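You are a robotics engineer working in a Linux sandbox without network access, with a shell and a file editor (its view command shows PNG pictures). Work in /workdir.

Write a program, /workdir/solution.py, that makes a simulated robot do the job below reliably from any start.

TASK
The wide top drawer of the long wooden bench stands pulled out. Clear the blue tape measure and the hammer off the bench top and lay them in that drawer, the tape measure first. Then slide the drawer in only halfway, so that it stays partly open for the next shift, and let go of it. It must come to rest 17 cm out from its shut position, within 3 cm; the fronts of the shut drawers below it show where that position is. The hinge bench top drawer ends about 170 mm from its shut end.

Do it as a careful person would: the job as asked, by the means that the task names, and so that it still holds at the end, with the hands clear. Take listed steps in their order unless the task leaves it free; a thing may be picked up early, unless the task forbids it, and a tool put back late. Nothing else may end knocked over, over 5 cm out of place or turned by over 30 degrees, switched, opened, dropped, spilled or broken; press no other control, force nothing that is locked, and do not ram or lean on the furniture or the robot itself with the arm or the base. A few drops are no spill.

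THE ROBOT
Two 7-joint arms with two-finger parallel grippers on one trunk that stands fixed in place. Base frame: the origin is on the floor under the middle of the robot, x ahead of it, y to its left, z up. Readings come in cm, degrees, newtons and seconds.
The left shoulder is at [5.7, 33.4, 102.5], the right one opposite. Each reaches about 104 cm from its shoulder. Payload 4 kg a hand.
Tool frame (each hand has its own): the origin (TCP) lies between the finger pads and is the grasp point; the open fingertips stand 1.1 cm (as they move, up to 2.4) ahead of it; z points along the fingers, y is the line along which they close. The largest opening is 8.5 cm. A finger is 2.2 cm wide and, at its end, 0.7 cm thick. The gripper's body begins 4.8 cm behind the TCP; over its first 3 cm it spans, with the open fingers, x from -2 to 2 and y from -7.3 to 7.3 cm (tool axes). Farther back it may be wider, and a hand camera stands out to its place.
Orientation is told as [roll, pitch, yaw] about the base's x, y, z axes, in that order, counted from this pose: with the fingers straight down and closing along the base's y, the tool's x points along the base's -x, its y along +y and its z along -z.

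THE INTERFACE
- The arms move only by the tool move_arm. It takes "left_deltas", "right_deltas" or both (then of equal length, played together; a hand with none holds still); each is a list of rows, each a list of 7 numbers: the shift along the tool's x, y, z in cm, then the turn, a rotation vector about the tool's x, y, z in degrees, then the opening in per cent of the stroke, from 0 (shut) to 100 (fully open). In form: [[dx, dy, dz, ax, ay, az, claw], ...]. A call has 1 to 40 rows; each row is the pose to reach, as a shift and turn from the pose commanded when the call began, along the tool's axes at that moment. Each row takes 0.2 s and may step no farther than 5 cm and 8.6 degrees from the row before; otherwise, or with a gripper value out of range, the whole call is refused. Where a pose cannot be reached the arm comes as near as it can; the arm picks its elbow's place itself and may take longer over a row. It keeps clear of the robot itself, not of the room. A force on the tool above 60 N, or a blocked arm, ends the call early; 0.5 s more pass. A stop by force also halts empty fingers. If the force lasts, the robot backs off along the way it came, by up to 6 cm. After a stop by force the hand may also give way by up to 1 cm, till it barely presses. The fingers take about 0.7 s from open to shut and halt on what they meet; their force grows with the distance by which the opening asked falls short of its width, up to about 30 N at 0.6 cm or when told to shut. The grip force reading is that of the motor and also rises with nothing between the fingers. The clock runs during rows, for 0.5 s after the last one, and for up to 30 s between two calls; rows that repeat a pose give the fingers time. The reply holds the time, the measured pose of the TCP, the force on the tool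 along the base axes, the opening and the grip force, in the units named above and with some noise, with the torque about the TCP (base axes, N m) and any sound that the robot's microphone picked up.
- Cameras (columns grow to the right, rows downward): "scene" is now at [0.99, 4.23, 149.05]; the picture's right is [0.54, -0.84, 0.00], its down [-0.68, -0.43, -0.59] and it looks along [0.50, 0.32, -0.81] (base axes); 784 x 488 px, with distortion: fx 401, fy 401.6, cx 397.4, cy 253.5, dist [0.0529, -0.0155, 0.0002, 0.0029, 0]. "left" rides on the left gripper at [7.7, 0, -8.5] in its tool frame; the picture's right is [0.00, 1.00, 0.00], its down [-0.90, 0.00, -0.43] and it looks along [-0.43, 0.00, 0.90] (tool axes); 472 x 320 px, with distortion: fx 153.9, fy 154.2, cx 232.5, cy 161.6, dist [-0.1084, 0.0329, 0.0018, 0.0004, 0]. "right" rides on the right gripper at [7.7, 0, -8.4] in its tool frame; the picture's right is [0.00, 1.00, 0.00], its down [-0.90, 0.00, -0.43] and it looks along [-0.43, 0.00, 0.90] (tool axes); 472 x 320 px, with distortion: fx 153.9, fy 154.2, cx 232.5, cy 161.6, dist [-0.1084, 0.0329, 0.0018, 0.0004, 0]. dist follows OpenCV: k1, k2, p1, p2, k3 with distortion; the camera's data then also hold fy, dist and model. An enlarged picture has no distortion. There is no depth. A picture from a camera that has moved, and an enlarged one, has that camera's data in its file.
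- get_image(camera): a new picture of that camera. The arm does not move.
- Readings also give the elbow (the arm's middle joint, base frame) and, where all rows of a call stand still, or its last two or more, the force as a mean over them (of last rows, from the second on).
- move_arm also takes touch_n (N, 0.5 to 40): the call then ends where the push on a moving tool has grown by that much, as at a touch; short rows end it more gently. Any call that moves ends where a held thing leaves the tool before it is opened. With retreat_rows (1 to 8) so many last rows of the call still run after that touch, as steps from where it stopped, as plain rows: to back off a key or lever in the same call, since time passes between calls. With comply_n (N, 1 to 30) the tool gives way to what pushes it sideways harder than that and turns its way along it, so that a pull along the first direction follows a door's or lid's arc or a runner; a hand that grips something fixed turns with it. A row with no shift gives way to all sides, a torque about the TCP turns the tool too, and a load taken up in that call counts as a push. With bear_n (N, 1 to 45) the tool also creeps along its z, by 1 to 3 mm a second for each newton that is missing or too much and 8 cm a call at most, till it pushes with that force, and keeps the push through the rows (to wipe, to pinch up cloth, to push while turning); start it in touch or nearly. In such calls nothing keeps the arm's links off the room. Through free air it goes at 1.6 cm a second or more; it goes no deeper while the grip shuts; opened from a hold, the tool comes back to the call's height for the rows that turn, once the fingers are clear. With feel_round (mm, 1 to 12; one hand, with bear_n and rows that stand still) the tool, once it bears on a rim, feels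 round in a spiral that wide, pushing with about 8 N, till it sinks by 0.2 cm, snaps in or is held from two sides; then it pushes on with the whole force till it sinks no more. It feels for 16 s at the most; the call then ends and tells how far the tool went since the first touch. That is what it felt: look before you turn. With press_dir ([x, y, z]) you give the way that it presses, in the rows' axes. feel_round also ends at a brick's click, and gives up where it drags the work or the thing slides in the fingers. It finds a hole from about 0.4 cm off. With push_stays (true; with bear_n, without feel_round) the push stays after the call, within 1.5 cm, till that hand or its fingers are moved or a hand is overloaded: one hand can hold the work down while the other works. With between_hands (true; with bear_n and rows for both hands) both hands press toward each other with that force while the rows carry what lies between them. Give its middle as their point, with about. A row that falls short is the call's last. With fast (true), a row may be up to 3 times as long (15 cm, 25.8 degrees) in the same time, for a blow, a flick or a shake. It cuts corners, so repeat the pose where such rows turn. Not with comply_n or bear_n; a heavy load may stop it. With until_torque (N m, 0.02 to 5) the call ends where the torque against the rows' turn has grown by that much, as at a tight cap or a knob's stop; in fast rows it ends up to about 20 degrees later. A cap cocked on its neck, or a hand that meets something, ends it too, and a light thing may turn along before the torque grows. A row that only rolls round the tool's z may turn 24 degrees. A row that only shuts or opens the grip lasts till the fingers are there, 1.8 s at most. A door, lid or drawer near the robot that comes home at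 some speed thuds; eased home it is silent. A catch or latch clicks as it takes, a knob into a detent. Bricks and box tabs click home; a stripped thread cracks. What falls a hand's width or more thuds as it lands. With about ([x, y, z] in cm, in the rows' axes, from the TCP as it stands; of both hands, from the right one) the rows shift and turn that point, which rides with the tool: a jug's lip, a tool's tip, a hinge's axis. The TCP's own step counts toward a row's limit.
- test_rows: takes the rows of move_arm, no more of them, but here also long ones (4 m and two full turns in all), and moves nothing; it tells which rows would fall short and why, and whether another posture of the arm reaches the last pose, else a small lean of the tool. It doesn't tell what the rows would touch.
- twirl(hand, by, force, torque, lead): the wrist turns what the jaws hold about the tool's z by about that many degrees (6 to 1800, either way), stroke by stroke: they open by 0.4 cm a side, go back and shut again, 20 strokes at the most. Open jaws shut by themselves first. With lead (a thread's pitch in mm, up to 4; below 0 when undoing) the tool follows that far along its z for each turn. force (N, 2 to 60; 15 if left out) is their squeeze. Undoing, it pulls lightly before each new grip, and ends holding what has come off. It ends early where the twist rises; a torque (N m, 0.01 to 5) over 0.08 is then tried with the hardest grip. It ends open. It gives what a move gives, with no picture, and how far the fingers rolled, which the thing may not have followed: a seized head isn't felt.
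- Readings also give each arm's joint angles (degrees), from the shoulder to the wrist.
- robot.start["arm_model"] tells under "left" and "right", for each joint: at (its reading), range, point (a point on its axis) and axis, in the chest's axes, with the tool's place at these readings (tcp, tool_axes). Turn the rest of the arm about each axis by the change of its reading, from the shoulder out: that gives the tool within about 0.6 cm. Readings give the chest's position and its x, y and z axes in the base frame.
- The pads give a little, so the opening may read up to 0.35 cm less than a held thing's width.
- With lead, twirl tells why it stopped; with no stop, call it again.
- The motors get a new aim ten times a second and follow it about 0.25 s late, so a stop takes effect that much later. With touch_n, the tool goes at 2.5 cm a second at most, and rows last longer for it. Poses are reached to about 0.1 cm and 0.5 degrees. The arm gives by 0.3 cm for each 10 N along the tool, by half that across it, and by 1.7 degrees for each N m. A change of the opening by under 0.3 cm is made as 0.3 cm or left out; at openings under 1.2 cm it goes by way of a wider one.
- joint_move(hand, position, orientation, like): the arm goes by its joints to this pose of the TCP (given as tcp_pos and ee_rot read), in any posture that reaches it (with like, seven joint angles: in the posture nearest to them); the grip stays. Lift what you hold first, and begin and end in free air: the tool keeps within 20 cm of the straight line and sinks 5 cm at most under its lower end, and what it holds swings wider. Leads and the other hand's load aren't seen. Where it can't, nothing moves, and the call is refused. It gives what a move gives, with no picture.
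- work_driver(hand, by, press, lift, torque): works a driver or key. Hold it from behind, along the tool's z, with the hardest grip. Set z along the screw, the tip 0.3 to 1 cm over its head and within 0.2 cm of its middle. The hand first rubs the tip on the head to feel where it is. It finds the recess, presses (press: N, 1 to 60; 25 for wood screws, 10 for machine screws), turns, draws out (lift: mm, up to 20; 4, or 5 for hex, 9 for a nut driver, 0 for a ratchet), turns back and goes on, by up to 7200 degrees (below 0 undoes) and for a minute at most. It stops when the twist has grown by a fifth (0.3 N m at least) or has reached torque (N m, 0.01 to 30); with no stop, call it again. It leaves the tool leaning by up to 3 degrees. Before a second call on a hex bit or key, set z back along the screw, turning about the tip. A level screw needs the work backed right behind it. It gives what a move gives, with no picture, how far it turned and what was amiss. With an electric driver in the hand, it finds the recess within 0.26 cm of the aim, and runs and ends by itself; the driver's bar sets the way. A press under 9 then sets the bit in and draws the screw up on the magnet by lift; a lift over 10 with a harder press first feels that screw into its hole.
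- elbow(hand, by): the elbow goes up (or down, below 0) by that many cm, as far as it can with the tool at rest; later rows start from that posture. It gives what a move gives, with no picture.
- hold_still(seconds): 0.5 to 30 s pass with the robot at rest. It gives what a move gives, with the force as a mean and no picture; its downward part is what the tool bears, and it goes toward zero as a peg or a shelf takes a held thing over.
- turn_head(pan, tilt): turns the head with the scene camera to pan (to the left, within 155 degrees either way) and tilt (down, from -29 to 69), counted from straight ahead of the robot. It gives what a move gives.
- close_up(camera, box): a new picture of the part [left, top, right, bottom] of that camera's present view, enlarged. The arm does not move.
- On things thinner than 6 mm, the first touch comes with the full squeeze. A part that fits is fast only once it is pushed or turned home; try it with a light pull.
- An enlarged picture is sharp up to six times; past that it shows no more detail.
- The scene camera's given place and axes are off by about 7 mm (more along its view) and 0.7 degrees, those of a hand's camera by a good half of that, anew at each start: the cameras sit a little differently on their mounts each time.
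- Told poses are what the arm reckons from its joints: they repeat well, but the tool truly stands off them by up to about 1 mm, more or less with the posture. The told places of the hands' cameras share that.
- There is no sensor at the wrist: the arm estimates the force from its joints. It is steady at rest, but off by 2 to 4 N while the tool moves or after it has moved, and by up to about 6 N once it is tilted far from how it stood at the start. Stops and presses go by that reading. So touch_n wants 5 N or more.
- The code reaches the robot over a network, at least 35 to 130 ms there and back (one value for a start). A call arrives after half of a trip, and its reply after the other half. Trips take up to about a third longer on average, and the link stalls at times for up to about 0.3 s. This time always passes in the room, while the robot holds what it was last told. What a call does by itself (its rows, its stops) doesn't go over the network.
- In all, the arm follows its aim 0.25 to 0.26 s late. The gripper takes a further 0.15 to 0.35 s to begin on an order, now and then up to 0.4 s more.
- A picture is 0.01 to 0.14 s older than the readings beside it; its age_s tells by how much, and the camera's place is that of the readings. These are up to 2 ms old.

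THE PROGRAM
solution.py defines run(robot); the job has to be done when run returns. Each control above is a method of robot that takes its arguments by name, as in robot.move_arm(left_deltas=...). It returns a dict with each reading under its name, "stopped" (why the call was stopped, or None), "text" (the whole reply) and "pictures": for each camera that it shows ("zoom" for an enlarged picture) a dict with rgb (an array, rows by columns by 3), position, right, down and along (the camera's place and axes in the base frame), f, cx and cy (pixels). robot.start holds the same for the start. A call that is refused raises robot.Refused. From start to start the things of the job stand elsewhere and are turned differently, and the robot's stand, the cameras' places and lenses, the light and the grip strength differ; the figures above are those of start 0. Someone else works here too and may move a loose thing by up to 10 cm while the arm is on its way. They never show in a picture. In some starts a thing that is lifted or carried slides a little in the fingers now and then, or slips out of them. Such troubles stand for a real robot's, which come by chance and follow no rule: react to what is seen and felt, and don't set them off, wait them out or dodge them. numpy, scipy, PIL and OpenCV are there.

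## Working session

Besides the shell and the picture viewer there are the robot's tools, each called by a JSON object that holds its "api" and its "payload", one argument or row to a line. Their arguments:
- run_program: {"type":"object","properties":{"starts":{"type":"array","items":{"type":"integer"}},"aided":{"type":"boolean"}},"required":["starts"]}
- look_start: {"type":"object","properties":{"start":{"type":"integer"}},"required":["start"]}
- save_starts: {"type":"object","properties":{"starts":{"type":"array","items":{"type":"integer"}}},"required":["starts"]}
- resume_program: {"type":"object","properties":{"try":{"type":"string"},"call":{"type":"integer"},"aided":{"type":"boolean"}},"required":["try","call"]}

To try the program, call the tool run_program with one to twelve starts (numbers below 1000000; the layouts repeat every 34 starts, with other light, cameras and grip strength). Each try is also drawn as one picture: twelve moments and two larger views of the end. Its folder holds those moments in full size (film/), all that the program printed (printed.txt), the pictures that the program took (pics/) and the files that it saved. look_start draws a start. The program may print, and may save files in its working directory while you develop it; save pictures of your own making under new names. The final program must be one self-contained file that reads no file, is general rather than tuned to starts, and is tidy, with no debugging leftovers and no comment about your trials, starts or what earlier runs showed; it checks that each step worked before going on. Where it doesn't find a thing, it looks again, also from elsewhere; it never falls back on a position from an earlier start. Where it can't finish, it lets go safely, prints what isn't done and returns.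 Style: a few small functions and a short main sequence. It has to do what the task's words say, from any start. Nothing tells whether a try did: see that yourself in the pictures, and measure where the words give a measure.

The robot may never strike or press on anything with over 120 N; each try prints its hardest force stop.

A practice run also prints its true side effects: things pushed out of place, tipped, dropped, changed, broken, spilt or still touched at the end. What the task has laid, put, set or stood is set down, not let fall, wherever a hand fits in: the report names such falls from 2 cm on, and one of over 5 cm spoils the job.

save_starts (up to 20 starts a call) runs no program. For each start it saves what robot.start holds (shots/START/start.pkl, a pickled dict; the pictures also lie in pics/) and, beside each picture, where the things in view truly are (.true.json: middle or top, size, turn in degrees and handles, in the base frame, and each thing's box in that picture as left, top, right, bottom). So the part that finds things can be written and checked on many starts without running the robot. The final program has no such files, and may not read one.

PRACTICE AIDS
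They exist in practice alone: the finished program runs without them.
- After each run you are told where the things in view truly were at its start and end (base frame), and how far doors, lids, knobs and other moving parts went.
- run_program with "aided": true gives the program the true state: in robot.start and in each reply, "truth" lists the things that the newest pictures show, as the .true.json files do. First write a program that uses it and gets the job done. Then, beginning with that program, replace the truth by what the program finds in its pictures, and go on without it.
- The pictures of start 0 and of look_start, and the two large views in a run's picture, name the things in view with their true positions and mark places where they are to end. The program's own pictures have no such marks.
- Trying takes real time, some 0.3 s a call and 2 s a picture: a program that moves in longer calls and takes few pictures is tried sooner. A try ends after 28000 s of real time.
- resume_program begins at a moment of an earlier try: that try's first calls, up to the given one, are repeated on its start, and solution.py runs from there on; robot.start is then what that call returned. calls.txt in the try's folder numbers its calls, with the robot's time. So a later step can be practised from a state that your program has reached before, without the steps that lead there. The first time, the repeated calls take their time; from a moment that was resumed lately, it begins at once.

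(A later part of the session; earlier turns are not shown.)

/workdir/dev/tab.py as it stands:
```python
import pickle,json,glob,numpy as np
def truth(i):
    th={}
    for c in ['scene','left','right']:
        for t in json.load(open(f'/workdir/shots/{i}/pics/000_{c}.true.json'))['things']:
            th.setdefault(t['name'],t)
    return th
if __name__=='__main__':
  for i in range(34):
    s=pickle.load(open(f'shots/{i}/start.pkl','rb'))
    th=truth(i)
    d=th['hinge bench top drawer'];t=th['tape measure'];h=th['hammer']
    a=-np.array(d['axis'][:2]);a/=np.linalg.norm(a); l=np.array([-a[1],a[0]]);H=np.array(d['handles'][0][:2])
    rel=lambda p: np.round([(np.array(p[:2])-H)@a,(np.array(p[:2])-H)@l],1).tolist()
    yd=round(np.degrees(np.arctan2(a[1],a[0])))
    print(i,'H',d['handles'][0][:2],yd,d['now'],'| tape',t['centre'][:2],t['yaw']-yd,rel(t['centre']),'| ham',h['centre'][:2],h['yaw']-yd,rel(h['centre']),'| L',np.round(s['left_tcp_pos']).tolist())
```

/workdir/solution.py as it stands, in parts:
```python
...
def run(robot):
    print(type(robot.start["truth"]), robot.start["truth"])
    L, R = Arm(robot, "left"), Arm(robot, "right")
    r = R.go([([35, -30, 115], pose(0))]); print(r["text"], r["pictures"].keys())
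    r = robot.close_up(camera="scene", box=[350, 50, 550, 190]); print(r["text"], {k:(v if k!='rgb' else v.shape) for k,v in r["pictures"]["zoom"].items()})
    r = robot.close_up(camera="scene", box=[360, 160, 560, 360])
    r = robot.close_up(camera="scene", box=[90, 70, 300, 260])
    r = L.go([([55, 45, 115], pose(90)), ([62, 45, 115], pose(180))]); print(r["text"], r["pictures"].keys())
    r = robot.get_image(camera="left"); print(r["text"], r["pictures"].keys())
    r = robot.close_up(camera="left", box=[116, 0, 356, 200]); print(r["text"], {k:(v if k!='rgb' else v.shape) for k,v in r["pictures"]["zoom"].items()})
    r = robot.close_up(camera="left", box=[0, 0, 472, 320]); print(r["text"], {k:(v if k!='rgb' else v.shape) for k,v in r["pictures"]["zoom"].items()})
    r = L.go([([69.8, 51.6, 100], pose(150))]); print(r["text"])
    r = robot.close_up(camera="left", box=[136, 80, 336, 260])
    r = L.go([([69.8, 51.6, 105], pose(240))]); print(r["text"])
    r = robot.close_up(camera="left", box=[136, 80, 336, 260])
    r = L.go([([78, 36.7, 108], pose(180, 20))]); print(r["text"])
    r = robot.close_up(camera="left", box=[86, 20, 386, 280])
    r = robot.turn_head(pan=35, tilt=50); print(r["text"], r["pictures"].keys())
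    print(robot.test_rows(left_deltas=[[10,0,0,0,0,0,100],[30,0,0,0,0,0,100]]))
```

View /workdir/runs/004_start0/film.png

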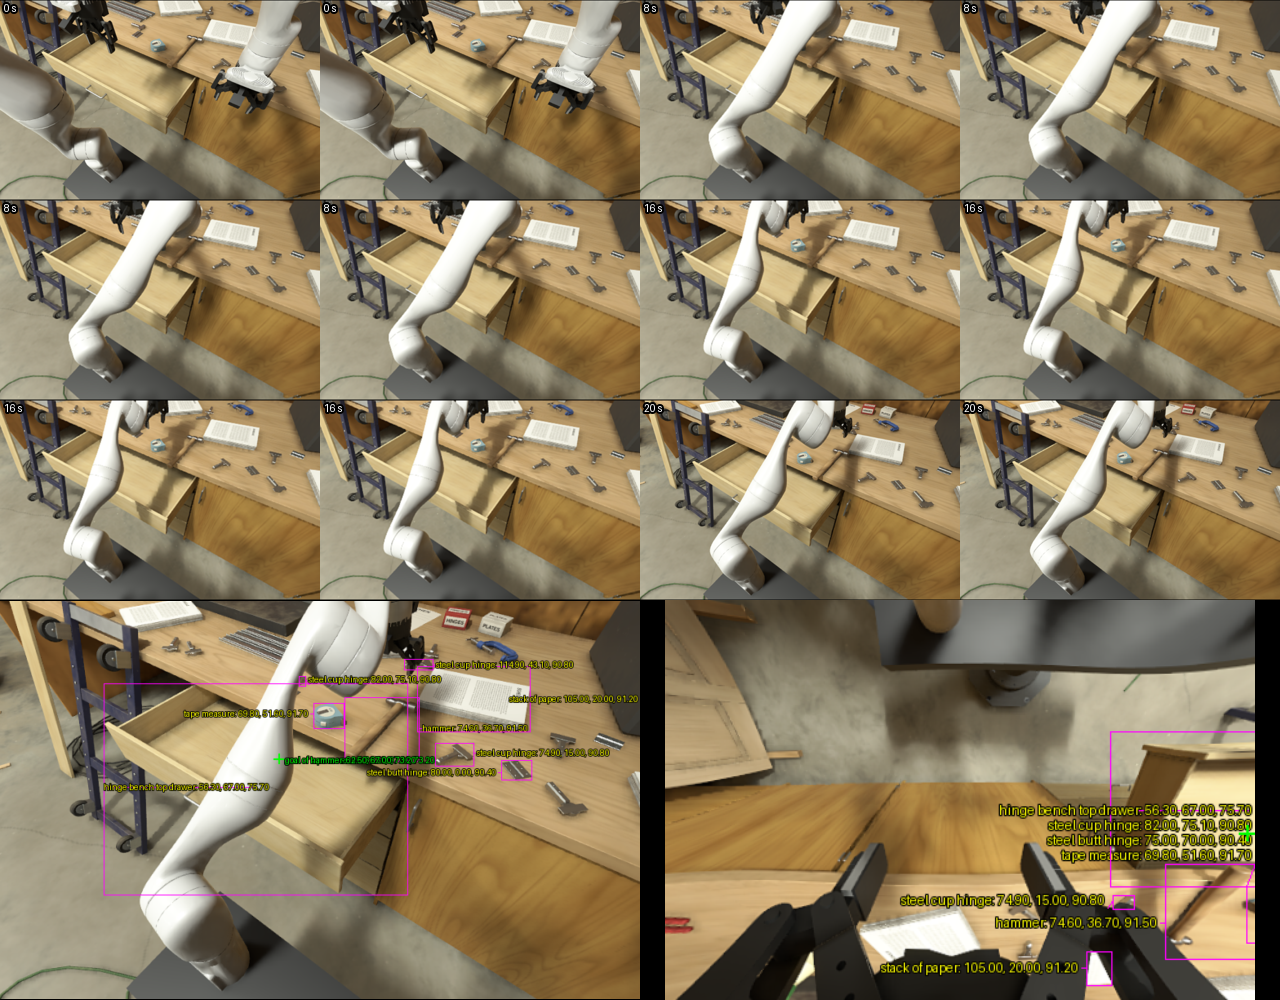

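```bash
cd /workdir; cat > dev/mont.py <<'E'
import sys
from PIL import Image
out, cols, *fs = sys.argv[1:]; cols=int(cols)
ims=[Image.open(f) for f in fs]; w=max(i.width for i in ims); h=max(i.height for i in ims)
W=Image.new('RGB',(w*cols,h*((len(ims)+cols-1)//cols)))
for n,i in enumerate(ims): W.paste(i,(w*(n%cols),h*(n//cols)))
W.save(out)
E
P=runs/004_start0/pics; python3 dev/mont.py dev/a.png 2 $P/002_zoom.png $P/003_zoom.png $P/004_zoom.png;  python3 dev/mont.py dev/b.png 3 $P/007_left.png $P/008_zoom.png $P/009_zoom.png $P/011_zoom.png $P/014_zoom.png $P/016_zoom.png
```

```text
(no output)
```

View /workdir/dev/a.png

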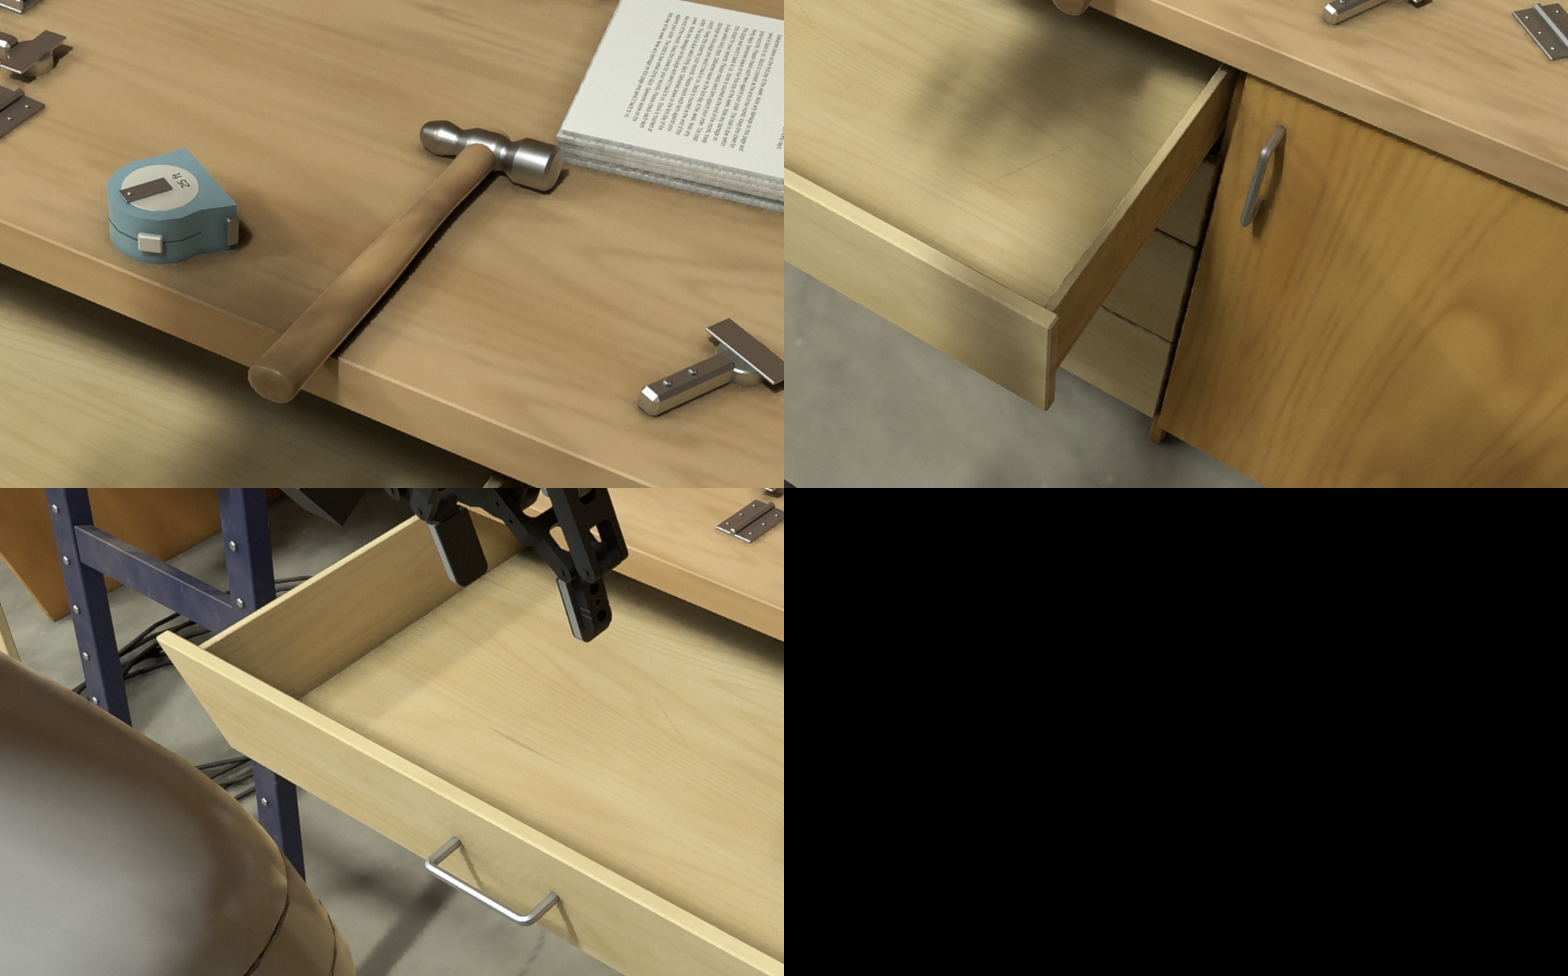

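View /workdir/dev/b.png

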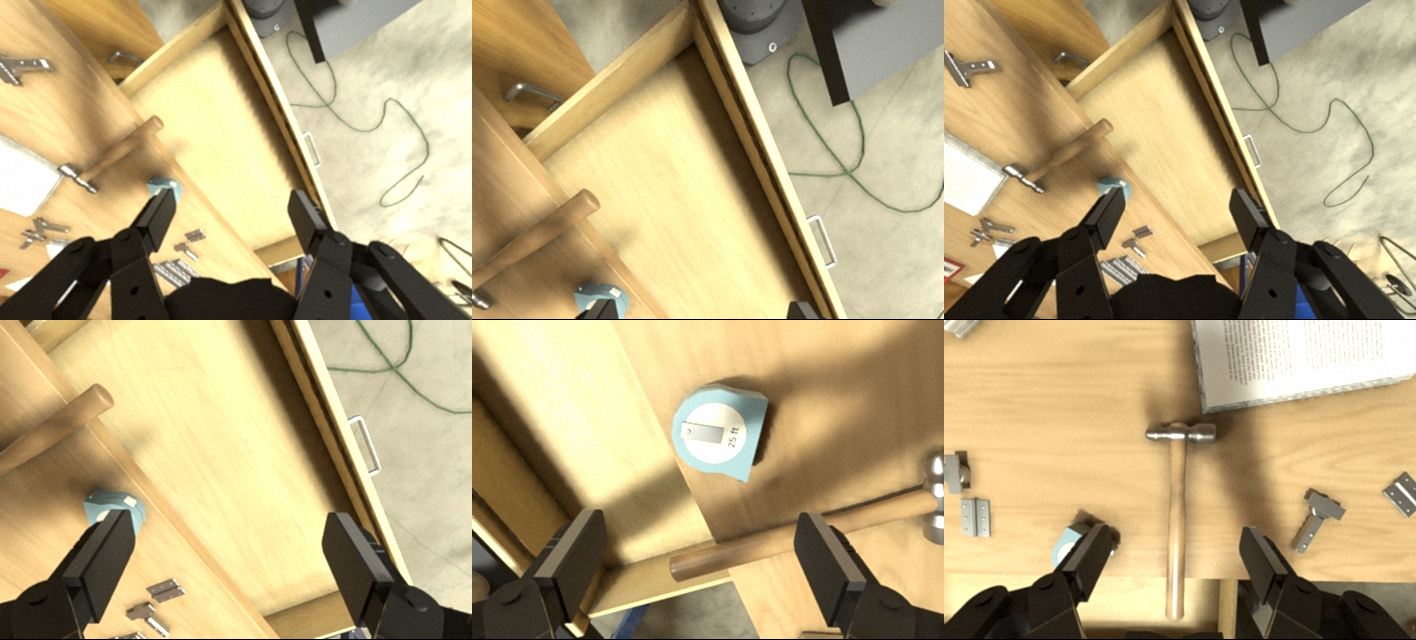

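```bash
cd /workdir; cat > dev/vis.py <<'E'
import pickle, json, numpy as np, cv2
from PIL import Image
import sys; sys.path.insert(0,'/workdir/dev')
from tab import truth
def load(i): return pickle.load(open(f'/workdir/shots/{i}/start.pkl','rb'))
def loadpic(path):
    j=json.load(open(path+'.json'))
    p={k:(np.array(v) if isinstance(v,list) else v) for k,v in j.items()}
    p['rgb']=np.array(Image.open(path+'.png').convert('RGB')); return p
def project(pic,P):
    d=np.asarray(P,float)-pic['position']
    z=d@pic['along']; z=np.where(z>1,z,np.nan)
    x=d@pic['right']/z; y=d@pic['down']/z
    k1,k2,p1,p2,k3=pic.get('dist',np.zeros(5))
    r=x*x+y*y; g=1+r*(k1+r*(k2+r*k3))
    xd=x*g+2*p1*x*y+p2*(r+2*x*x); yd=y*g+p1*(r+2*y*y)+2*p2*x*y
    return np.stack([pic['cx']+pic['f']*xd,pic['cy']+pic.get('fy',pic['f'])*yd],-1)
def sample(pic,P):
    uv=np.nan_to_num(project(pic,P),nan=-9).astype(np.float32)
    return cv2.remap(pic['rgb'],uv[...,0],uv[...,1],cv2.INTER_LINEAR)
def frame(i):
    d=truth(i)['hinge bench top drawer']
    a=-np.array(d['axis']);a/=np.linalg.norm(a); l=np.array([-a[1],a[0],0]);H=np.array(d['handles'][0][:2]+[0])
    return H,a,l
E
cat > dev/geo.py <<'E'
from vis import *
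import matplotlib
E
python3 -c "import matplotlib; print(matplotlib.__version__)"; python3 -c "import sklearn" ; python3 -c "import torch"; python3 -c "import skimage"
cat > dev/geo.py <<'E'
from vis import *
res=0.15
us=np.arange(-5,45,res); vs=np.arange(55,-60,-res)
rows=[]
for z in [83,85,90]:
    acc=[]
    for i in range(33):
        s=load(i);H,a,l=frame(i)
        P=H+us[::-1,None,None]*a+vs[None,:,None]*l+[0,0,z]
        acc.append([sample(s['pictures'][c],P) for c in ['scene','left']])
    acc=np.array(acc)
    rows.append(np.hstack([np.median(acc[:,k],0) for k in range(2)]).astype(np.uint8))
im=np.vstack(rows).copy()
for k in range(3):
  for u in range(0,45,5):
    y=int(k*len(us)+(us[-1]-u)/res); cv2.line(im,(0,y),(10,y),(255,0,0)); cv2.putText(im,str(u),(12,y+4),0,0.4,(255,0,0))
Image.fromarray(im).save('a.png')
E
cd dev; python3 geo.py
```

```text
Traceback (most recent call last):
  File "<string>", line 1, in <module>
    import matplotlib; print(matplotlib.__version__)
    ^^^^^^^^^^^^^^^^^
ModuleNotFoundError: No module named 'matplotlib'
Traceback (most recent call last):
  File "<string>", line 1, in <module>
    import sklearn
ModuleNotFoundError: No module named 'sklearn'
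Traceback (most recent call last):
  File "<string>", line 1, in <module>
    import torch
ModuleNotFoundError: No module named 'torch'
Traceback (most recent call last):
  File "<string>", line 1, in <module>
    import skimage
ModuleNotFoundError: No module named 'skimage'
```

View /workdir/dev/a.png

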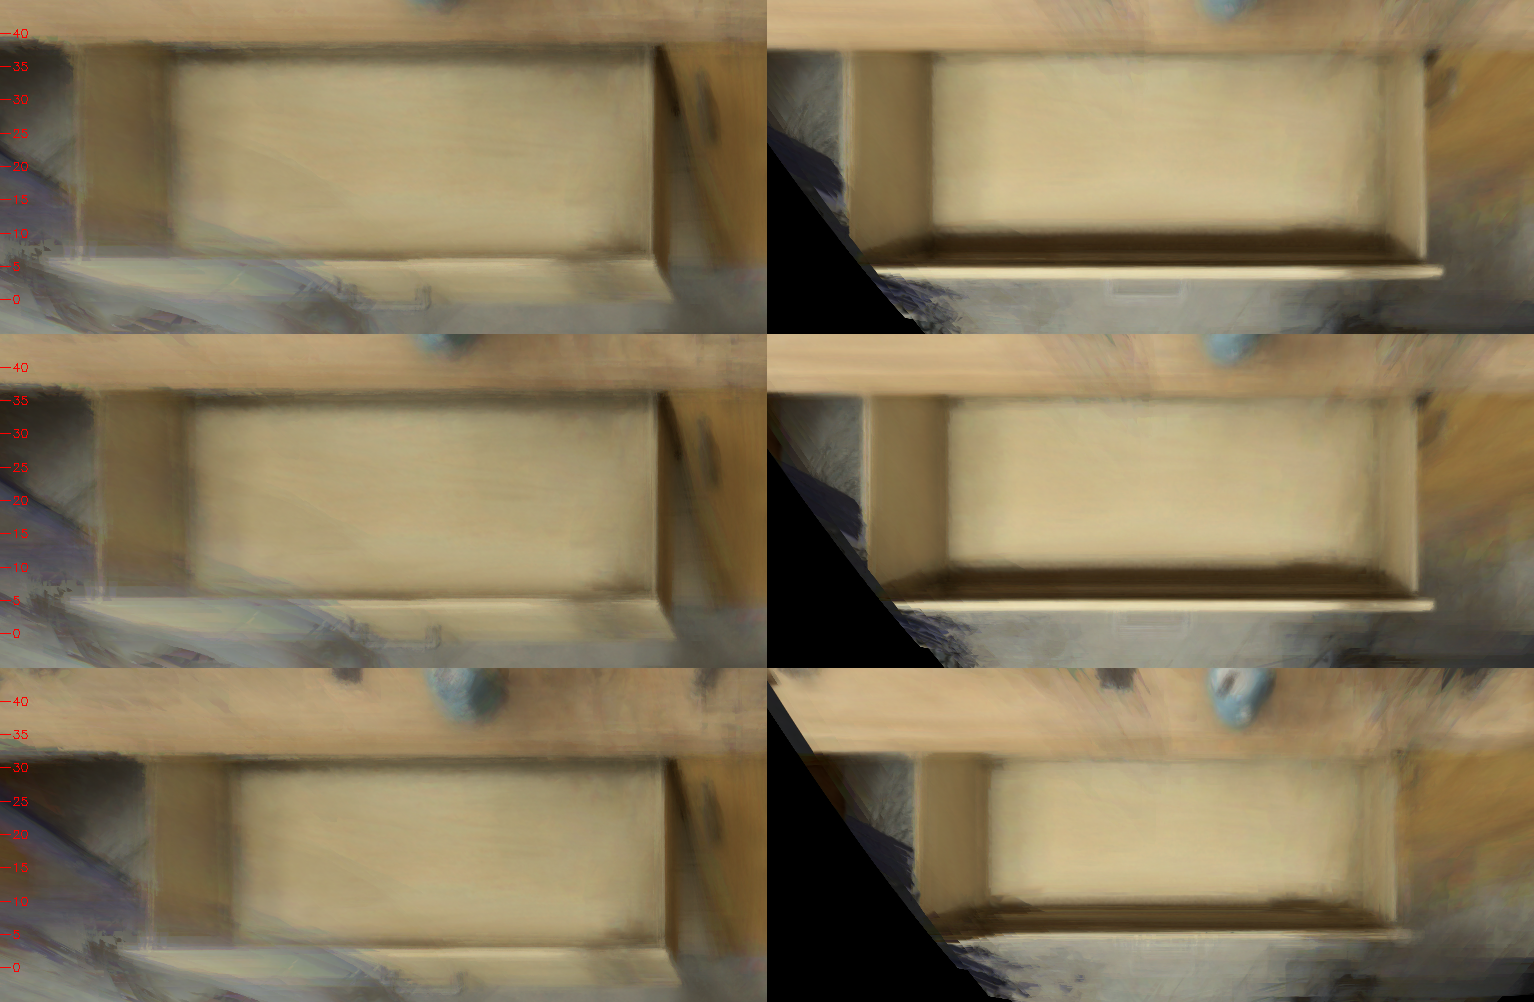

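```bash
cd /workdir; cat > dev/motion.py <<'E'
import itertools
import pickle
import cv2
import numpy as np
from scipy.spatial.transform import Rotation as Rot

UP = np.array([0.0, 0.0, 1.0])
BENCH_Z, FLOOR_Z, HANDLE_Z = 90.0, 73.2, 79.3
UPPER_ARM, FOREARM, HAND = 42.1, 31.4, 31.0


class Trouble(Exception):
    pass


def wrap(a):
    return (a + 180) % 360 - 180


def unit(a):
    return np.array([np.cos(np.radians(a)), np.sin(np.radians(a)), 0.0])


def bearing(v):
    return np.degrees(np.arctan2(v[1], v[0]))


def attitude(heading, pitch=0.0, roll=0.0):
    """Tool axes: camera side toward heading; fingers tipped toward it by pitch, and to its left by roll."""
    return Rot.from_euler("ZXY", [heading, roll, -pitch], degrees=True).as_matrix() @ np.diag([1.0, -1, -1])


def angles(R):
    h, r, p = Rot.from_matrix(R @ np.diag([1.0, -1, -1])).as_euler("ZXY", degrees=True)
    return np.array([h, -p, r])


class Arm:
    def __init__(self, robot, side):
        self.robot, self.side = robot, side
        self.sign = 1 if side == "left" else -1
        self.shoulder = np.array([5.7, 33.4 * self.sign, 102.5])
        self.claw = 100.0
        self.note(robot.start)

    def note(self, reply):
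        self.reply = reply
        self.pos = np.array(reply[self.side + "_tcp_pos"])
        self.R = Rot.from_euler("xyz", reply[self.side + "_ee_rot"], degrees=True).as_matrix() @ np.diag([-1.0, 1, -1])
        self.width = reply[self.side + "_gripper_width"]
        return reply

    def posture(self, pos, R):
        """Joint angles with the elbow up, and None out of reach."""
        to = pos - HAND * R[:, 2] - self.shoulder
        d = np.linalg.norm(to)
        if not 28 < d < 71.5:
            return None
        az = bearing(to)
        n = unit(az + 90)
        q2 = np.arccos(to[2] / d) - np.arccos((UPPER_ARM ** 2 + d * d - FOREARM ** 2) / (2 * UPPER_ARM * d))
        q4 = np.arccos((d * d - UPPER_ARM ** 2 - FOREARM ** 2) / (2 * UPPER_ARM * FOREARM))
        fore = np.sin(q2 + q4) * unit(az) + np.cos(q2 + q4) * UP
        hinge = np.cross(fore, R[:, 2])
        q5 = np.arctan2(np.cross(n, hinge) @ fore, n @ hinge)
        q7 = np.arctan2(np.cross(hinge, -R[:, 1]) @ R[:, 2], hinge @ -R[:, 1])
        return np.degrees([np.radians(az), q2, 0, q4, q5, np.arccos(fore @ R[:, 2]), q7])

    def can(self, pos, R):
        q = self.posture(pos, R)
        return q is not None and 15 < q[5] < 112 and abs(q[6]) < 155 and abs(q[4]) < 110

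    def spin(self, pos, R):
        """The tool's angles, with the heading counted so that no path crosses the wrist's stop."""
        a = angles(R)
        az = bearing(pos - HAND * R[:, 2] - self.shoulder)
        a[0] = az + wrap(a[0] - az)
        return a

    def move(self, *poses, claw=None, step=4.0, turn=7.0, hold=0, **options):
        self.claw = self.claw if claw is None else claw
        path, p0, a0 = [], self.pos, self.spin(self.pos, self.R)
        for p, R in poses:
            a = self.spin(p, R)
            n = int(max(np.linalg.norm(p - p0) / step, np.linalg.norm(a - a0) / turn)) + 1
            path += [(p0 + (p - p0) * k / n, attitude(*(a0 + (a - a0) * k / n))) for k in range(1, n + 1)]
            p0, a0 = p, a
        path += path[-1:] * hold
        for first in range(0, len(path), 40):
            rows = [[*self.R.T @ (p - self.pos), *Rot.from_matrix(self.R.T @ R).as_rotvec(degrees=True), self.claw]
                    for p, R in path[first:first + 40]]
            reply = self.note(self.robot.move_arm(**{self.side + "_deltas": np.array(rows).tolist()}, **options))
            log(self, path[-1][0])
            if reply["stopped"]:
                break
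        return np.linalg.norm(self.pos - path[-1][0]) < 1.0 and not reply["stopped"]

    def grip(self, claw, **options):
        self.move((self.pos, self.R), claw=claw, hold=3, **options)


def log(arm, want):
    r = arm.reply; s = arm.side
    extra = [l for l in r["text"].split("\n") if not any(l.startswith(k) for k in ("t:", "left_", "right_", "chest", "head pan", "left joints allow", "right joints allow"))]
    print(f"  {r['t']:.1f} {s} {arm.pos.round(1)} err {np.linalg.norm(arm.pos - want):.1f} a {angles(arm.R).round()} F {r[s + '_force']} T {r[s + '_ft_torque']} w {arm.width} g {r[s + '_finger_force']} q {np.round(r[s + '_joint angles'])} {r['stopped'] or ''} {extra or ''}")
E
python3 - <<'E'
import sys; sys.path.insert(0,'/workdir/dev')
from motion import *
import pickle
class R: pass
for i in [0,9,3]:
    r=R(); r.start=pickle.load(open(f'/workdir/shots/{i}/start.pkl','rb'))
    for s in ['left','right']:
        a=Arm(r,s); print(s,a.posture(a.pos,a.R).round(), r.start[s+'_joint angles'], angles(a.R).round())
r.start=pickle.load(open(f'/workdir/shots/0/start.pkl','rb'))
a=Arm(r,'left')
print(a.posture(np.array([78,36.7,108]),attitude(0,20)), attitude(0,20)[:,2], attitude(0,0,20)[:,2])
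print(a.posture(np.array([60,36.7,100]),attitude(30,0,20)))
# FK check
def fk(m,q):
    p=np.array(m['tcp']);A=np.array(m['tool_axes']).T
    for i in range(6,-1,-1):
        Q=Rot.from_rotvec(np.array(m['axis'][i])/np.linalg.norm(m['axis'][i])*(q[i]-m['at'][i]),degrees=True).as_matrix()
        o=np.array(m['point'][i]); p=o+Q@(p-o);A=Q@A
    return p+[0,0,102.5],A
for s in ['left','right']:
  a=Arm(r,s);m=r.start['arm_model'][s]
  P=np.array([50,a.sign*50,100]);Rm=attitude(60,10,20);q=a.posture(P,Rm)
  for sg in itertools.product([1,-1],repeat=3):
    qq=q*[sg[0],1,1,1,sg[1],1,sg[2]]
    p,A=fk(m,qq)
    if np.linalg.norm(p-P)<4: print(s,sg,p.round(1),angles(A).round())
E
```

```text
left [  30.   -2.    0.   89.   -0.   93. -150.] [-34.5, -2.0, -3.5, 88.9, -0.1, 93.2, -149.0] [180.  -0.   0.]
right [  48.   23.    0.   69.   -0.   88. -132.] [48.1, 22.3, 0.0, 70.5, 0.0, 87.1, 131.9] [180.  -0.   0.]
left [-26.  14.   0.  75.  -0.  91. 154.] [-1.4, 17.3, -38.3, 75.0, 10.6, 91.2, 144.6] [180.  -0.   0.]
right [  21.   10.    0.   81.    0.   89. -159.] [-22.4, 16.2, -58.3, 80.4, 13.7, 90.9, 145.4] [180.  -0.   0.]
left [  15.   -0.    0.   79.    0.  101. -165.] [-4.0, -1.1, 12.4, 79.6, 0.3, 101.4, -163.7] [-180.   -0.   -0.]
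right [  45.   37.    0.   47.    0.   97. -135.] [45.8, 35.7, 2.4, 48.4, -1.4, 95.9, 135.9] [180.  -0.   0.]
[ 3.06165495 47.40216714  0.         31.3304762  -1.05890656 81.29510926
  3.03761303] [ 0.34202014  0.         -0.93969262] [ 0.          0.34202014 -0.93969262]
[ -5.63635357  43.09187495   0.          54.43558013  16.18526697
  94.26996426 -36.10193615]
left (-1, 1, 1) [ 50.4  49.5 100. ] [60. 10. 20.]
left (-1, 1, -1) [ 50.3  49.4 100. ] [-53. -22.   2.]
right (1, -1, 1) [ 50.4 -49.5 100. ] [-112.  -13.  -19.]
right (1, -1, -1) [ 50.4 -49.5 100. ] [60. 10. 20.]
```

```bash
cd /workdir; cat > dev/aided.py <<'E'

REC = []
def rec(tag, reply, cam="zoom"):
    pic = reply["pictures"][cam]
    REC.append(dict(tag=tag, pic=pic, truth=reply.get("truth"), read={k: v for k, v in reply.items() if k not in ("pictures", "truth", "arm_model")}))
    pickle.dump(REC, open("rec.pkl", "wb"))
    return reply
def true(reply, name):
    return next((t for t in reply["truth"] if t["name"] == name), None)

def fly(arm, pos, R):
    s = arm.sign
    like = arm.posture(pos, R) * [-s, 1, 1, 1, s, 1, s]
    rpy = Rot.from_matrix(R @ np.diag([-1.0, 1, -1])).as_euler("xyz", degrees=True)
    arm.note(arm.robot.joint_move(hand=arm.side, position=pos.tolist(), orientation=rpy.tolist(), like=like.tolist()))
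    log(arm, pos)

def park(arm):
    fly(arm, np.array([28.0, 48.0 * arm.sign, 115.0]), attitude(30 * arm.sign))

def tip_drop(R, w):
    ext = np.sqrt(5.7 ** 2 - (w / 2 - 0.6) ** 2) - 3.28
    return ext * abs(R[2, 2]) + 1.1 * abs(R[2, 0]) + (w / 2 + 0.7) * abs(R[2, 1])

def grasp_pose(arm, point, level, headings, w):
    best = None
    for h, pitch, roll in itertools.product(headings, range(-10, 41, 5), range(-25, 26, 5)):
        R = attitude(h, pitch, roll)
        z = level + 0.4 + tip_drop(R, w)
        pos = point + R[:, 2] * (z - point[2]) / R[2, 2]
        if arm.can(pos, R) and arm.can(pos + 9 * UP, R):
            cost = abs(pitch) + 3 * abs(roll) + 0.1 * abs(arm.posture(pos, R)[6])
            if best is None or cost < best[0]:
                best = cost, pos, R
    return best

def run(robot):
    arms = [Arm(robot, "left"), Arm(robot, "right")]
    for c in ("scene", "left", "right"): rec("start_" + c, robot.start, c)
    d = true(robot.start, "hinge bench top drawer")
    yaw = bearing(-np.array(d["axis"])); H = np.array(d["handles"][0][:2] + [0])
    at = lambda u, v, z: H + u * unit(yaw) + v * unit(yaw + 90) + z * UP
    for a in arms: park(a)
    rec("parked", robot.get_image(camera="scene"), "scene")
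    near = lambda p: min(arms, key=lambda a: np.linalg.norm(a.shoulder - p))
    arm = near(at(30, -20, 115))
    # drawer view
    for name in ("tape measure", "hammer"):
        arm.move((at(30, -20, 115), attitude(yaw, 30)), claw=100)
        r = rec("survey", robot.get_image(camera=arm.side), arm.side)
        r = rec("survey_zoom", robot.close_up(camera=arm.side, box=[76, 0, 396, 217]))
        for k in range(4):
            t = true(r, name)
            c = np.array(t["centre"])
            if name == "hammer":
                along = t["yaw"]; point = c + unit(along) * 9.5; point[2] = 91.3
                _, pos, R = grasp_pose(arm, point, BENCH_Z, [along, along + 180], 2.4)
            else:
                along = t["yaw"]; point = c
                _, pos, R = grasp_pose(arm, point, BENCH_Z, [along, along + 180], 7.1)
            if k and np.linalg.norm(pos + 9 * UP - arm.pos) < 1.5: break
            arm.move((pos + 9 * UP, R))
            r = rec("hover_" + name, robot.get_image(camera=arm.side), arm.side)
            r = rec("hoverzoom_" + name, robot.close_up(camera=arm.side, box=[146, 100, 326, 222] if name != "hammer" else [86, 70, 386, 274]))
        arm.move((pos + 3.5 * UP, R), claw=100 if name != "hammer" else 65, hold=2)
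        arm.move((pos, R), touch_n=10)
        rec("down_" + name, robot.get_image(camera=arm.side), arm.side)
        arm.grip(0)
        arm.move((pos + 9 * UP, R), step=2)
        r = rec("lifted_" + name, robot.get_image(camera=arm.side), arm.side); print(true(r, name))
        h0, pitch, roll = angles(R)
        best = None
        for v, turn in itertools.product(range(-28, 29, 4), (90, -90) if name == "hammer" else range(0, 360, 30)):
            R2 = attitude(h0 + yaw + turn - along, pitch, roll)
            p2 = at(20.5, v, pos[2] - BENCH_Z + FLOOR_Z)
            if name == "hammer":
                ends = v + np.sign(turn) * 6, v - np.sign(turn) * 25
                if max(np.abs(ends)) > 37 or min(ends) - 9 < vt < max(ends) + 9: continue
            top = p2 + (pos[2] + 9 - p2[2]) * UP
            if arm.can(p2, R2) and arm.can(top, R2):
                cost = np.linalg.norm(p2 - arm.shoulder) + 0.1 * abs(arm.spin(p2, R2)[0] - arm.spin(pos, R)[0])
                if best is None or cost < best[0]: best = cost, p2, top, R2, v
        _, p2, top, R2, vt = best
        arm.move((top, R2), step=3, turn=6)
        r = rec("over_" + name, robot.get_image(camera=arm.side), arm.side); print(true(r, name))
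        arm.move((p2 + 3 * UP, R2), step=2.5)
        arm.move((p2 - 1.5 * UP, R2), touch_n=6, step=0.5)
        r = rec("set_" + name, robot.get_image(camera=arm.side), arm.side); print(true(r, name))
        arm.grip(100 if name != "hammer" else 65)
        arm.move((p2 + 9 * UP, R2))
        r = rec("laid_" + name, robot.get_image(camera=arm.side), arm.side); print(true(r, name))
        arm.move((top + 3 * UP, R2), claw=100)
        r = rec("laidtop_" + name, robot.get_image(camera=arm.side), arm.side); print(true(r, name))
    a2 = near(at(0, 0, 80))
    if a2 is not arm: park(arm)
    arm = a2
    arm.move((at(16, 0, 112), attitude(yaw, 20)), claw=100)
    rec("drawer", robot.get_image(camera=arm.side), arm.side)
    # handle
    opts = []
    for s in (90, -90):
        R = attitude(yaw + s, 0, -np.sign(s) * 45)
        p = at(0, 0, HANDLE_Z) - 0.9 * R[:, 2]
        print(s, arm.posture(p, R), arm.posture(p - 10 * R[:, 2], R), arm.posture(p + 16 * unit(yaw), R))
        if arm.can(p, R): opts.append((abs(arm.posture(p, R)[6]), p, R))
    _, p, R = min(opts, key=lambda o: o[0])
    pre = p - 9 * R[:, 2]
    arm.move((pre + 15 * UP, R), (pre, R))
    rec("handle", robot.get_image(camera=arm.side), arm.side)
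    arm.move((p - 4 * R[:, 2], R), claw=38, hold=3)
    arm.move((p, R), touch_n=8)
    arm.grip(0)
    rec("handle2", robot.get_image(camera=arm.side), arm.side)
    arm.move((p + 8 * unit(yaw), R), step=1)
    arm.move((p + 16 * unit(yaw), R), step=1)
    arm.grip(38)
    arm.move((pre + 16 * unit(yaw), R), (pre + 16 * unit(yaw) + 20 * UP, R))
    arm.move((at(24, 0, 112), attitude(yaw, 20)), claw=100)
    rec("end", robot.get_image(camera=arm.side), arm.side)
E
cat dev/motion.py dev/aided.py > solution.py
```

```text
(no output)
```

{"api": "run_program", "payload": {
  "starts": [0],
  "aided": true
}}

```text
start 0: the program ran to its end; ended at 98 s after 61 calls; force stops 0; side effects: none; picture: runs/005_start0/film.png
truly, at the start (base frame, cm): tape measure middle [69.8, 51.6, 91.7], turned -120.0 degrees; hinge bench top drawer inside top [62.5, 67.0, 73.2], turned -90.0 degrees; hammer middle [74.6, 36.7, 91.5], turned 0.0 degrees; hinge bench top drawer middle [56.3, 67.0, 75.7], slid to 33.0 (shut 0.0, open 42.9); steel cup hinge middle [74.9, 15.0, 90.8], turned 153.0 degrees; steel cup hinge middle [75.1, -10.9, 90.8], turned 46.0 degrees
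truly, at the end (base frame, cm): tape measure middle [66.2, 39.1, 74.9], turned -120.0 degrees; hammer middle [66.3, 63.9, 74.8], turned -91.0 degrees; hinge bench top drawer middle [72.3, 67.0, 75.7], slid to 17.06 (shut 0.0, open 42.9); steel butt hinge middle [75.0, 70.0, 90.4], turned 177.0 degrees; steel cup hinge middle [82.0, 75.1, 90.8], turned 91.0 degrees
truly, parts that move: hinge bench top drawer slides from 0 (shut) to 429 (open) mm: 330 at the start, 170.6 to 330.4 on the way, 170.6 at the end; hinge bench third drawer slides from 0 (shut) to 429 (open) mm: 0 at the start, 0 to 0 on the way, 0 at the end
, 76.3], 'handles': [[50.5, 70.8, 74.5]]}
  70.5 left [ 50.4  55.  105. ] err 0.1 a [-90.  25.   0.] F [-0.3, -1.2, -1.0] T [0.24, -0.33, 0.08] w 8.51 g 0.0 q [-52.  40. -30.  58.  -4.  98. 116.]  
{'name': 'hammer', 'centre': [50.4, 63.9, 74.8], 'size': [31.0, 10.6, 3.1], 'yaw': -91.0, 'tilt': 0, 'foot_top_z': [73.2, 76.3], 'handles': [[50.5, 70.8, 74.5]]}
  73.8 left [ 45.8  67.  112. ] err 0.1 a [-0. 20. -0.] F [0.0, 0.0, -1.8] T [0.19, -0.36, -0.18] w 8.51 g 0.1 q [-56.  19. -10.  73. -12.  74.  50.]  
90 [ 87.37017528  43.71966247   0.         127.96918764 -84.33183242
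  45.22130741  78.26278307] [ 99.34244747  32.2394252    0.         126.093911   -62.20795633
  52.06497287  62.48985736] [  62.42995548   45.12839709    0.          119.9822103  -102.11860251
   39.87378451   69.18880481]
-90 [  87.37017528   43.71966247    0.          127.96918764  -84.33183242
   45.22130741 -101.73721693] [  99.34244747   32.2394252     0.          126.093911    -62.20795633
   52.06497287 -117.51014264] [  62.42995548   45.12839709    0.          119.9822103  -102.11860251
   39.87378451 -110.81119519]
  78.6 left [22.7 67.  86.3] err 0.1 a [ 90.   0. -45.] F [0.0, 0.7, 0.2] T [-0.06, -0.2, -0.23] w 8.51 g 0.0 q [-93.  33.   8. 126. -65.  55.  66.]  
  80.3 left [26.4 67.  82.8] err 0.1 a [ 90.  -0. -45.] F [-1.5, 1.0, 0.0] T [-0.25, -0.34, -0.19] w 3.23 g 0.1 q [-89.  39.   4. 127. -75.  50.  72.]  
  82.5 left [29.1 67.  79.9] err 0.1 a [ 90.  -0. -45.] F [-1.2, 1.0, 0.2] T [-0.06, -0.34, -0.04] w 3.23 g 0.0 q [-87.  44.   2. 127. -83.  46.  77.]  
  84.6 left [29.2 67.  80.1] err 0.3 a [ 91.  -1. -45.] F [0.6, 0.5, 3.0] T [-0.45, -0.5, -0.03] w 0.99 g 29.4 q [-87.  44.   2. 128. -84.  47.  77.]  
  87.0 left [36.9 67.  80.1] err 0.3 a [ 91.  -0. -45.] F [-4.3, 1.2, 7.6] T [-0.64, -0.4, 0.16] w 0.99 g 29.7 q [-78.  44.  -4. 125. -94.  41.  74.]  
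  89.4 left [45.2 67.  80.1] err 0.2 a [ 90.  -0. -45.] F [-3.8, 1.5, 8.0] T [-0.56, -0.49, 0.3] w 0.99 g 29.3 q [ -68.   46.   -7.  120. -101.   36.   70.]  
  91.8 left [45.2 67.  80.1] err 0.0 a [ 90.   0. -45.] F [-0.9, 0.1, -0.6] T [-0.19, -0.48, -0.22] w 3.23 g 0.1 q [ -68.   46.   -6.  120. -102.   36.   71.]  
  94.4 left [ 39.1  66.6 105.9] err 0.7 a [ 88.   1. -44.] F [0.4, 0.9, -0.4] T [-0.09, -0.16, -0.2] w 3.23 g 0.1 q [-69.  12.   4. 108. -53.  58.  13.]  
  98.0 left [ 53.7  67.  111.9] err 0.1 a [ 0. 20. -0.] F [-0.8, 0.0, -2.0] T [0.05, -0.54, -0.06] w 8.51 g 0.0 q [-48.  27.  -9.  61.  -9.  76.  41.]
```

```bash
cd /workdir/runs/005_start0; ls; cut -c1-220 printed.txt | head -40; cat > /workdir/dev/recs.py <<'E'
import sys,pickle,numpy as np,cv2
from PIL import Image
def mont(ims,cols,out):
    w=max(i.shape[1] for i in ims);h=max(i.shape[0] for i in ims)
    W=np.zeros((h*((len(ims)+cols-1)//cols),w*cols,3),np.uint8)
    for n,i in enumerate(ims): W[h*(n//cols):h*(n//cols)+i.shape[0],w*(n%cols):w*(n%cols)+i.shape[1]]=i
    Image.fromarray(W).save(out)
if __name__=='__main__':
    R=pickle.load(open(sys.argv[1],'rb'));ims=[]
    for r in R:
        if r['pic']['rgb'].shape[1]<500 and not r['tag'].startswith('start'):
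            im=r['pic']['rgb'].copy();cv2.putText(im,r['tag'],(5,15),0,0.5,(255,0,0));ims.append(im)
    mont(ims,4,'/workdir/dev/a.png')
E
python3 /workdir/dev/recs.py rec.pkl
```

```text
calls.txt
film
film.png
pics
printed.txt
rec.pkl
solution.py
  8.5 left [ 28.  48. 115.] err 0.1 a [30. -0.  0.] F [0.6, 0.4, -0.1] T [-0.06, -0.15, -0.07] w 8.51 g 0.1 q [-32.  -6.   2.  93.   0.  93.   4.]  
  15.7 right [ 28. -48. 115.] err 0.0 a [-30.   0.   0.] F [0.2, -0.5, -0.6] T [0.2, -0.01, -0.07] w 8.51 g 0.1 q [-33.  -7.   2.  94.   0.  93.   4.]  
  18.2 left [ 59.8  46.8 115. ] err 0.2 a [-1. 30.  0.] F [-0.1, 1.0, -1.1] T [-0.12, -0.34, -0.35] w 8.51 g 0.0 q [-24.  13.  -6.  80. -10.  59.  23.]  
  21.1 left [ 69.8  51.7 101.2] err 0.2 a [60.  5. -0.] F [0.3, 0.4, -0.2] T [-0.06, -0.13, -0.17] w 8.51 g 0.0 q [-13.  52.   8.  32.  -3.  93. -43.]  
  22.9 left [69.8 51.5 95.5] err 0.1 a [60.  5. -0.] F [-0.1, -0.7, 0.0] T [0.19, -0.25, 0.11] w 8.51 g 0.0 q [-12.  52.   8.  42.  -3.  83. -43.]  
  24.9 left [69.7 51.6 92. ] err 0.1 a [60.  5. -0.] F [0.0, -0.4, 1.7] T [0.07, -0.17, 0.06] w 8.51 g 0.0 q [-12.  52.   8.  47.  -3.  77. -43.]  
  27.0 left [69.7 51.6 92.1] err 0.0 a [60.  5. -0.] F [-0.8, -0.2, 0.9] T [0.11, -0.28, -0.02] w 7.13 g 29.9 q [-12.  52.   7.  47.  -3.  77. -43.]  
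  28.7 left [ 69.8  51.6 101. ] err 0.1 a [60.  5.  0.] F [0.6, -0.9, -5.7] T [0.18, -0.35, 0.13] w 7.13 g 29.5 q [-13.  53.   8.  30.  -3.  94. -43.]  
{'name': 'tape measure', 'centre': [69.8, 51.7, 100.6], 'size': [7.6, 3.4, 7.1], 'yaw': -120.0, 'tilt': 90, 'foot_top_z': [98.9, 102.4]}
  31.1 left [ 50.2  38.9 101. ] err 0.1 a [60.  5.  0.] F [0.4, 0.7, -2.6] T [0.11, -0.09, -0.04] w 7.13 g 29.4 q [  1.  18.   8.  92.   2.  67. -54.]  
{'name': 'tape measure', 'centre': [50.2, 39.0, 100.6], 'size': [7.6, 3.4, 7.1], 'yaw': -120.0, 'tilt': 90, 'foot_top_z': [98.9, 102.3]}
  33.9 left [50.4 39.1 78.2] err 0.1 a [60.  5.  0.] F [-1.2, -0.3, -2.4] T [0.21, -0.41, 0.06] w 7.13 g 29.5 q [ -0.  38.   7. 109.  -0.  30. -54.]  
  36.1 left [50.2 39.  75.3] err 1.5 a [60.  5.  0.] F [0.7, -0.2, -2.9] T [0.07, -0.17, 0.02] w 7.13 g 29.6 q [ -0.  42.   7. 110.  -1.  26. -54.] stopped in row 8 (left hand): the force on the tool changed by as much a
{'name': 'tape measure', 'centre': [50.3, 39.1, 74.9], 'size': [7.6, 3.4, 7.1], 'yaw': -120.0, 'tilt': 90, 'foot_top_z': [73.2, 76.6]}
  38.1 left [50.2 39.  75.3] err 0.0 a [60.  5.  0.] F [0.8, -0.5, -0.5] T [0.11, -0.1, 0.03] w 8.51 g 0.1 q [ -0.  42.   7. 110.  -1.  26. -54.]  
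  39.5 left [50.3 39.1 84.3] err 0.1 a [60.  5. -0.] F [-0.1, -0.8, -1.5] T [0.17, -0.18, -0.15] w 8.51 g 0.0 q [ -0.  31.   8. 106.  -0.  39. -53.]  
{'name': 'tape measure', 'centre': [50.3, 39.1, 74.9], 'size': [7.6, 3.4, 7.1], 'yaw': -120.0, 'tilt': 90, 'foot_top_z': [73.2, 76.6]}
  41.2 left [ 50.3  39.  104. ] err 0.1 a [60.  5.  0.] F [0.0, -0.8, -1.1] T [0.24, -0.17, -0.16] w 8.51 g 0.0 q [  1.  17.   9.  87.   1.  73. -53.]  
{'name': 'tape measure', 'centre': [50.3, 39.1, 74.9], 'size': [7.6, 3.4, 7.1], 'yaw': -120.0, 'tilt': 90, 'foot_top_z': [73.2, 76.6]}
  44.1 left [ 59.9  47.  115. ] err 0.1 a [ 0. 30.  0.] F [-0.9, -0.2, -0.1] T [-0.01, -0.57, -0.18] w 8.51 g 0.0 q [-20.  13.   1.  80. -11.  59.  23.]  
  46.8 left [ 83.2  36.5 102. ] err 0.2 a [-0. 25. -0.] F [-0.4, 0.4, -1.1] T [-0.06, -0.37, -0.05] w 8.51 g 0.0 q [-2. 51.  3. 37. -4. 67.  5.]  
  48.5 left [83.3 36.7 96.6] err 0.1 a [-0. 25. -0.] F [-0.1, 0.1, -0.7] T [0.01, -0.25, -0.14] w 5.52 g 0.1 q [-3. 52.  3. 45. -5. 58.  5.]  
  50.6 left [83.3 36.7 92.9] err 0.1 a [ 0. 25.  0.] F [-0.8, 0.2, 0.8] T [0.16, -0.31, -0.09] w 5.52 g 0.2 q [-2. 53.  3. 49. -4. 53.  5.]  
  53.2 left [83.3 36.6 93. ] err 0.1 a [ 0. 25.  0.] F [0.1, -0.9, 0.5] T [-0.06, -0.27, -0.17] w 2.4 g 29.7 q [-2. 53.  3. 49. -4. 53.  5.]  
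  55.6 left [ 83.2  36.8 102.1] err 0.1 a [ 0. 25.  0.] F [-0.1, -0.3, -5.3] T [0.13, -0.3, -0.1] w 2.4 g 30.3 q [-3. 51.  3. 36. -4. 68.  5.]  
{'name': 'hammer', 'centre': [74.6, 37.0, 100.5], 'size': [31.0, 10.6, 3.1], 'yaw': -1.0, 'tilt': 1, 'foot_top_z': [98.8, 102.3], 'handles': [[67.6, 37.1, 100.2]]}
  60.3 left [ 50.4  55.1 101.9] err 0.2 a [-90.  25.   0.] F [0.8, -0.5, -4.5] T [0.35, -0.23, -0.12] w 2.4 g 30.2 q [-52.  41. -29.  62.  -4.  93. 118.]  
{'name': 'hammer', 'centre': [50.5, 63.9, 100.2], 'size': [31.0, 10.6, 3.1], 'yaw': -91.0, 'tilt': 1, 'foot_top_z': [98.4, 102.1], 'handles': [[50.6, 70.8, 99.8]]}
  63.1 left [50.4 55.1 79.2] err 0.2 a [-90.  25.  -0.] F [-0.5, -1.0, -4.6] T [0.23, -0.47, 0.06] w 2.4 g 29.4 q [-52.  55. -26.  79.   1.  63. 124.]  
  65.3 left [50.3 55.1 76.3] err 1.6 a [-90.  25.   0.] F [1.3, -1.2, -2.8] T [0.29, -0.1, 0.18] w 2.4 g 29.6 q [-52.  58. -26.  80.   1.  60. 124.] stopped in row 8 (left hand): the force on the tool changed by as much 
{'name': 'hammer', 'centre': [50.4, 63.9, 74.8], 'size': [31.0, 10.6, 3.1], 'yaw': -91.0, 'tilt': 0, 'foot_top_z': [73.2, 76.4], 'handles': [[50.5, 70.9, 74.5]]}
  67.4 left [50.3 55.  76.3] err 0.1 a [-90.  25.   0.] F [0.7, -0.4, -0.7] T [0.03, -0.18, 0.15] w 5.57 g 0.0 q [-52.  58. -26.  80.   1.  60. 124.]  
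  68.7 left [50.2 55.  85.3] err 0.1 a [-90.  25.   0.] F [-0.5, -1.1, -0.5] T [0.17, -0.26, -0.02] w 5.57 g 0.0 q [-53.  50. -27.  77.  -0.  70. 122.]  
{'name': 'hammer', 'centre': [50.4, 63.9, 74.8], 'size': [31.0, 10.6, 3.1], 'yaw': -91.0, 'tilt': 0, 'foot_top_z': [73.2, 76.3], 'handles': [[50.5, 70.8, 74.5]]}
  70.5 left [ 50.4  55.  105. ] err 0.1 a [-90.  25.   0.] F [-0.3, -1.2, -1.0] T [0.24, -0.33, 0.08] w 8.51 g 0.0 q [-52.  40. -30.  58.  -4.  98. 116.]  
{'name': 'hammer', 'centre': [50.4, 63.9, 74.8], 'size': [31.0, 10.6, 3.1], 'yaw': -91.0, 'tilt': 0, 'foot_top_z': [73.2, 76.3], 'handles': [[50.5, 70.8, 74.5]]}
  73.8 left [ 45.8  67.  112. ] err 0.1 a [-0. 20. -0.] F [0.0, 0.0, -1.8] T [0.19, -0.36, -0.18] w 8.51 g 0.1 q [-56.  19. -10.  73. -12.  74.  50.]  
90 [ 87.37017528  43.71966247   0.         127.96918764 -84.33183242
  45.22130741  78.26278307] [ 99.34244747  32.2394252    0.         126.093911   -62.20795633
  52.06497287  62.48985736] [  62.42995548   45.12839709    0.          119.9822103  -102.11860251
```

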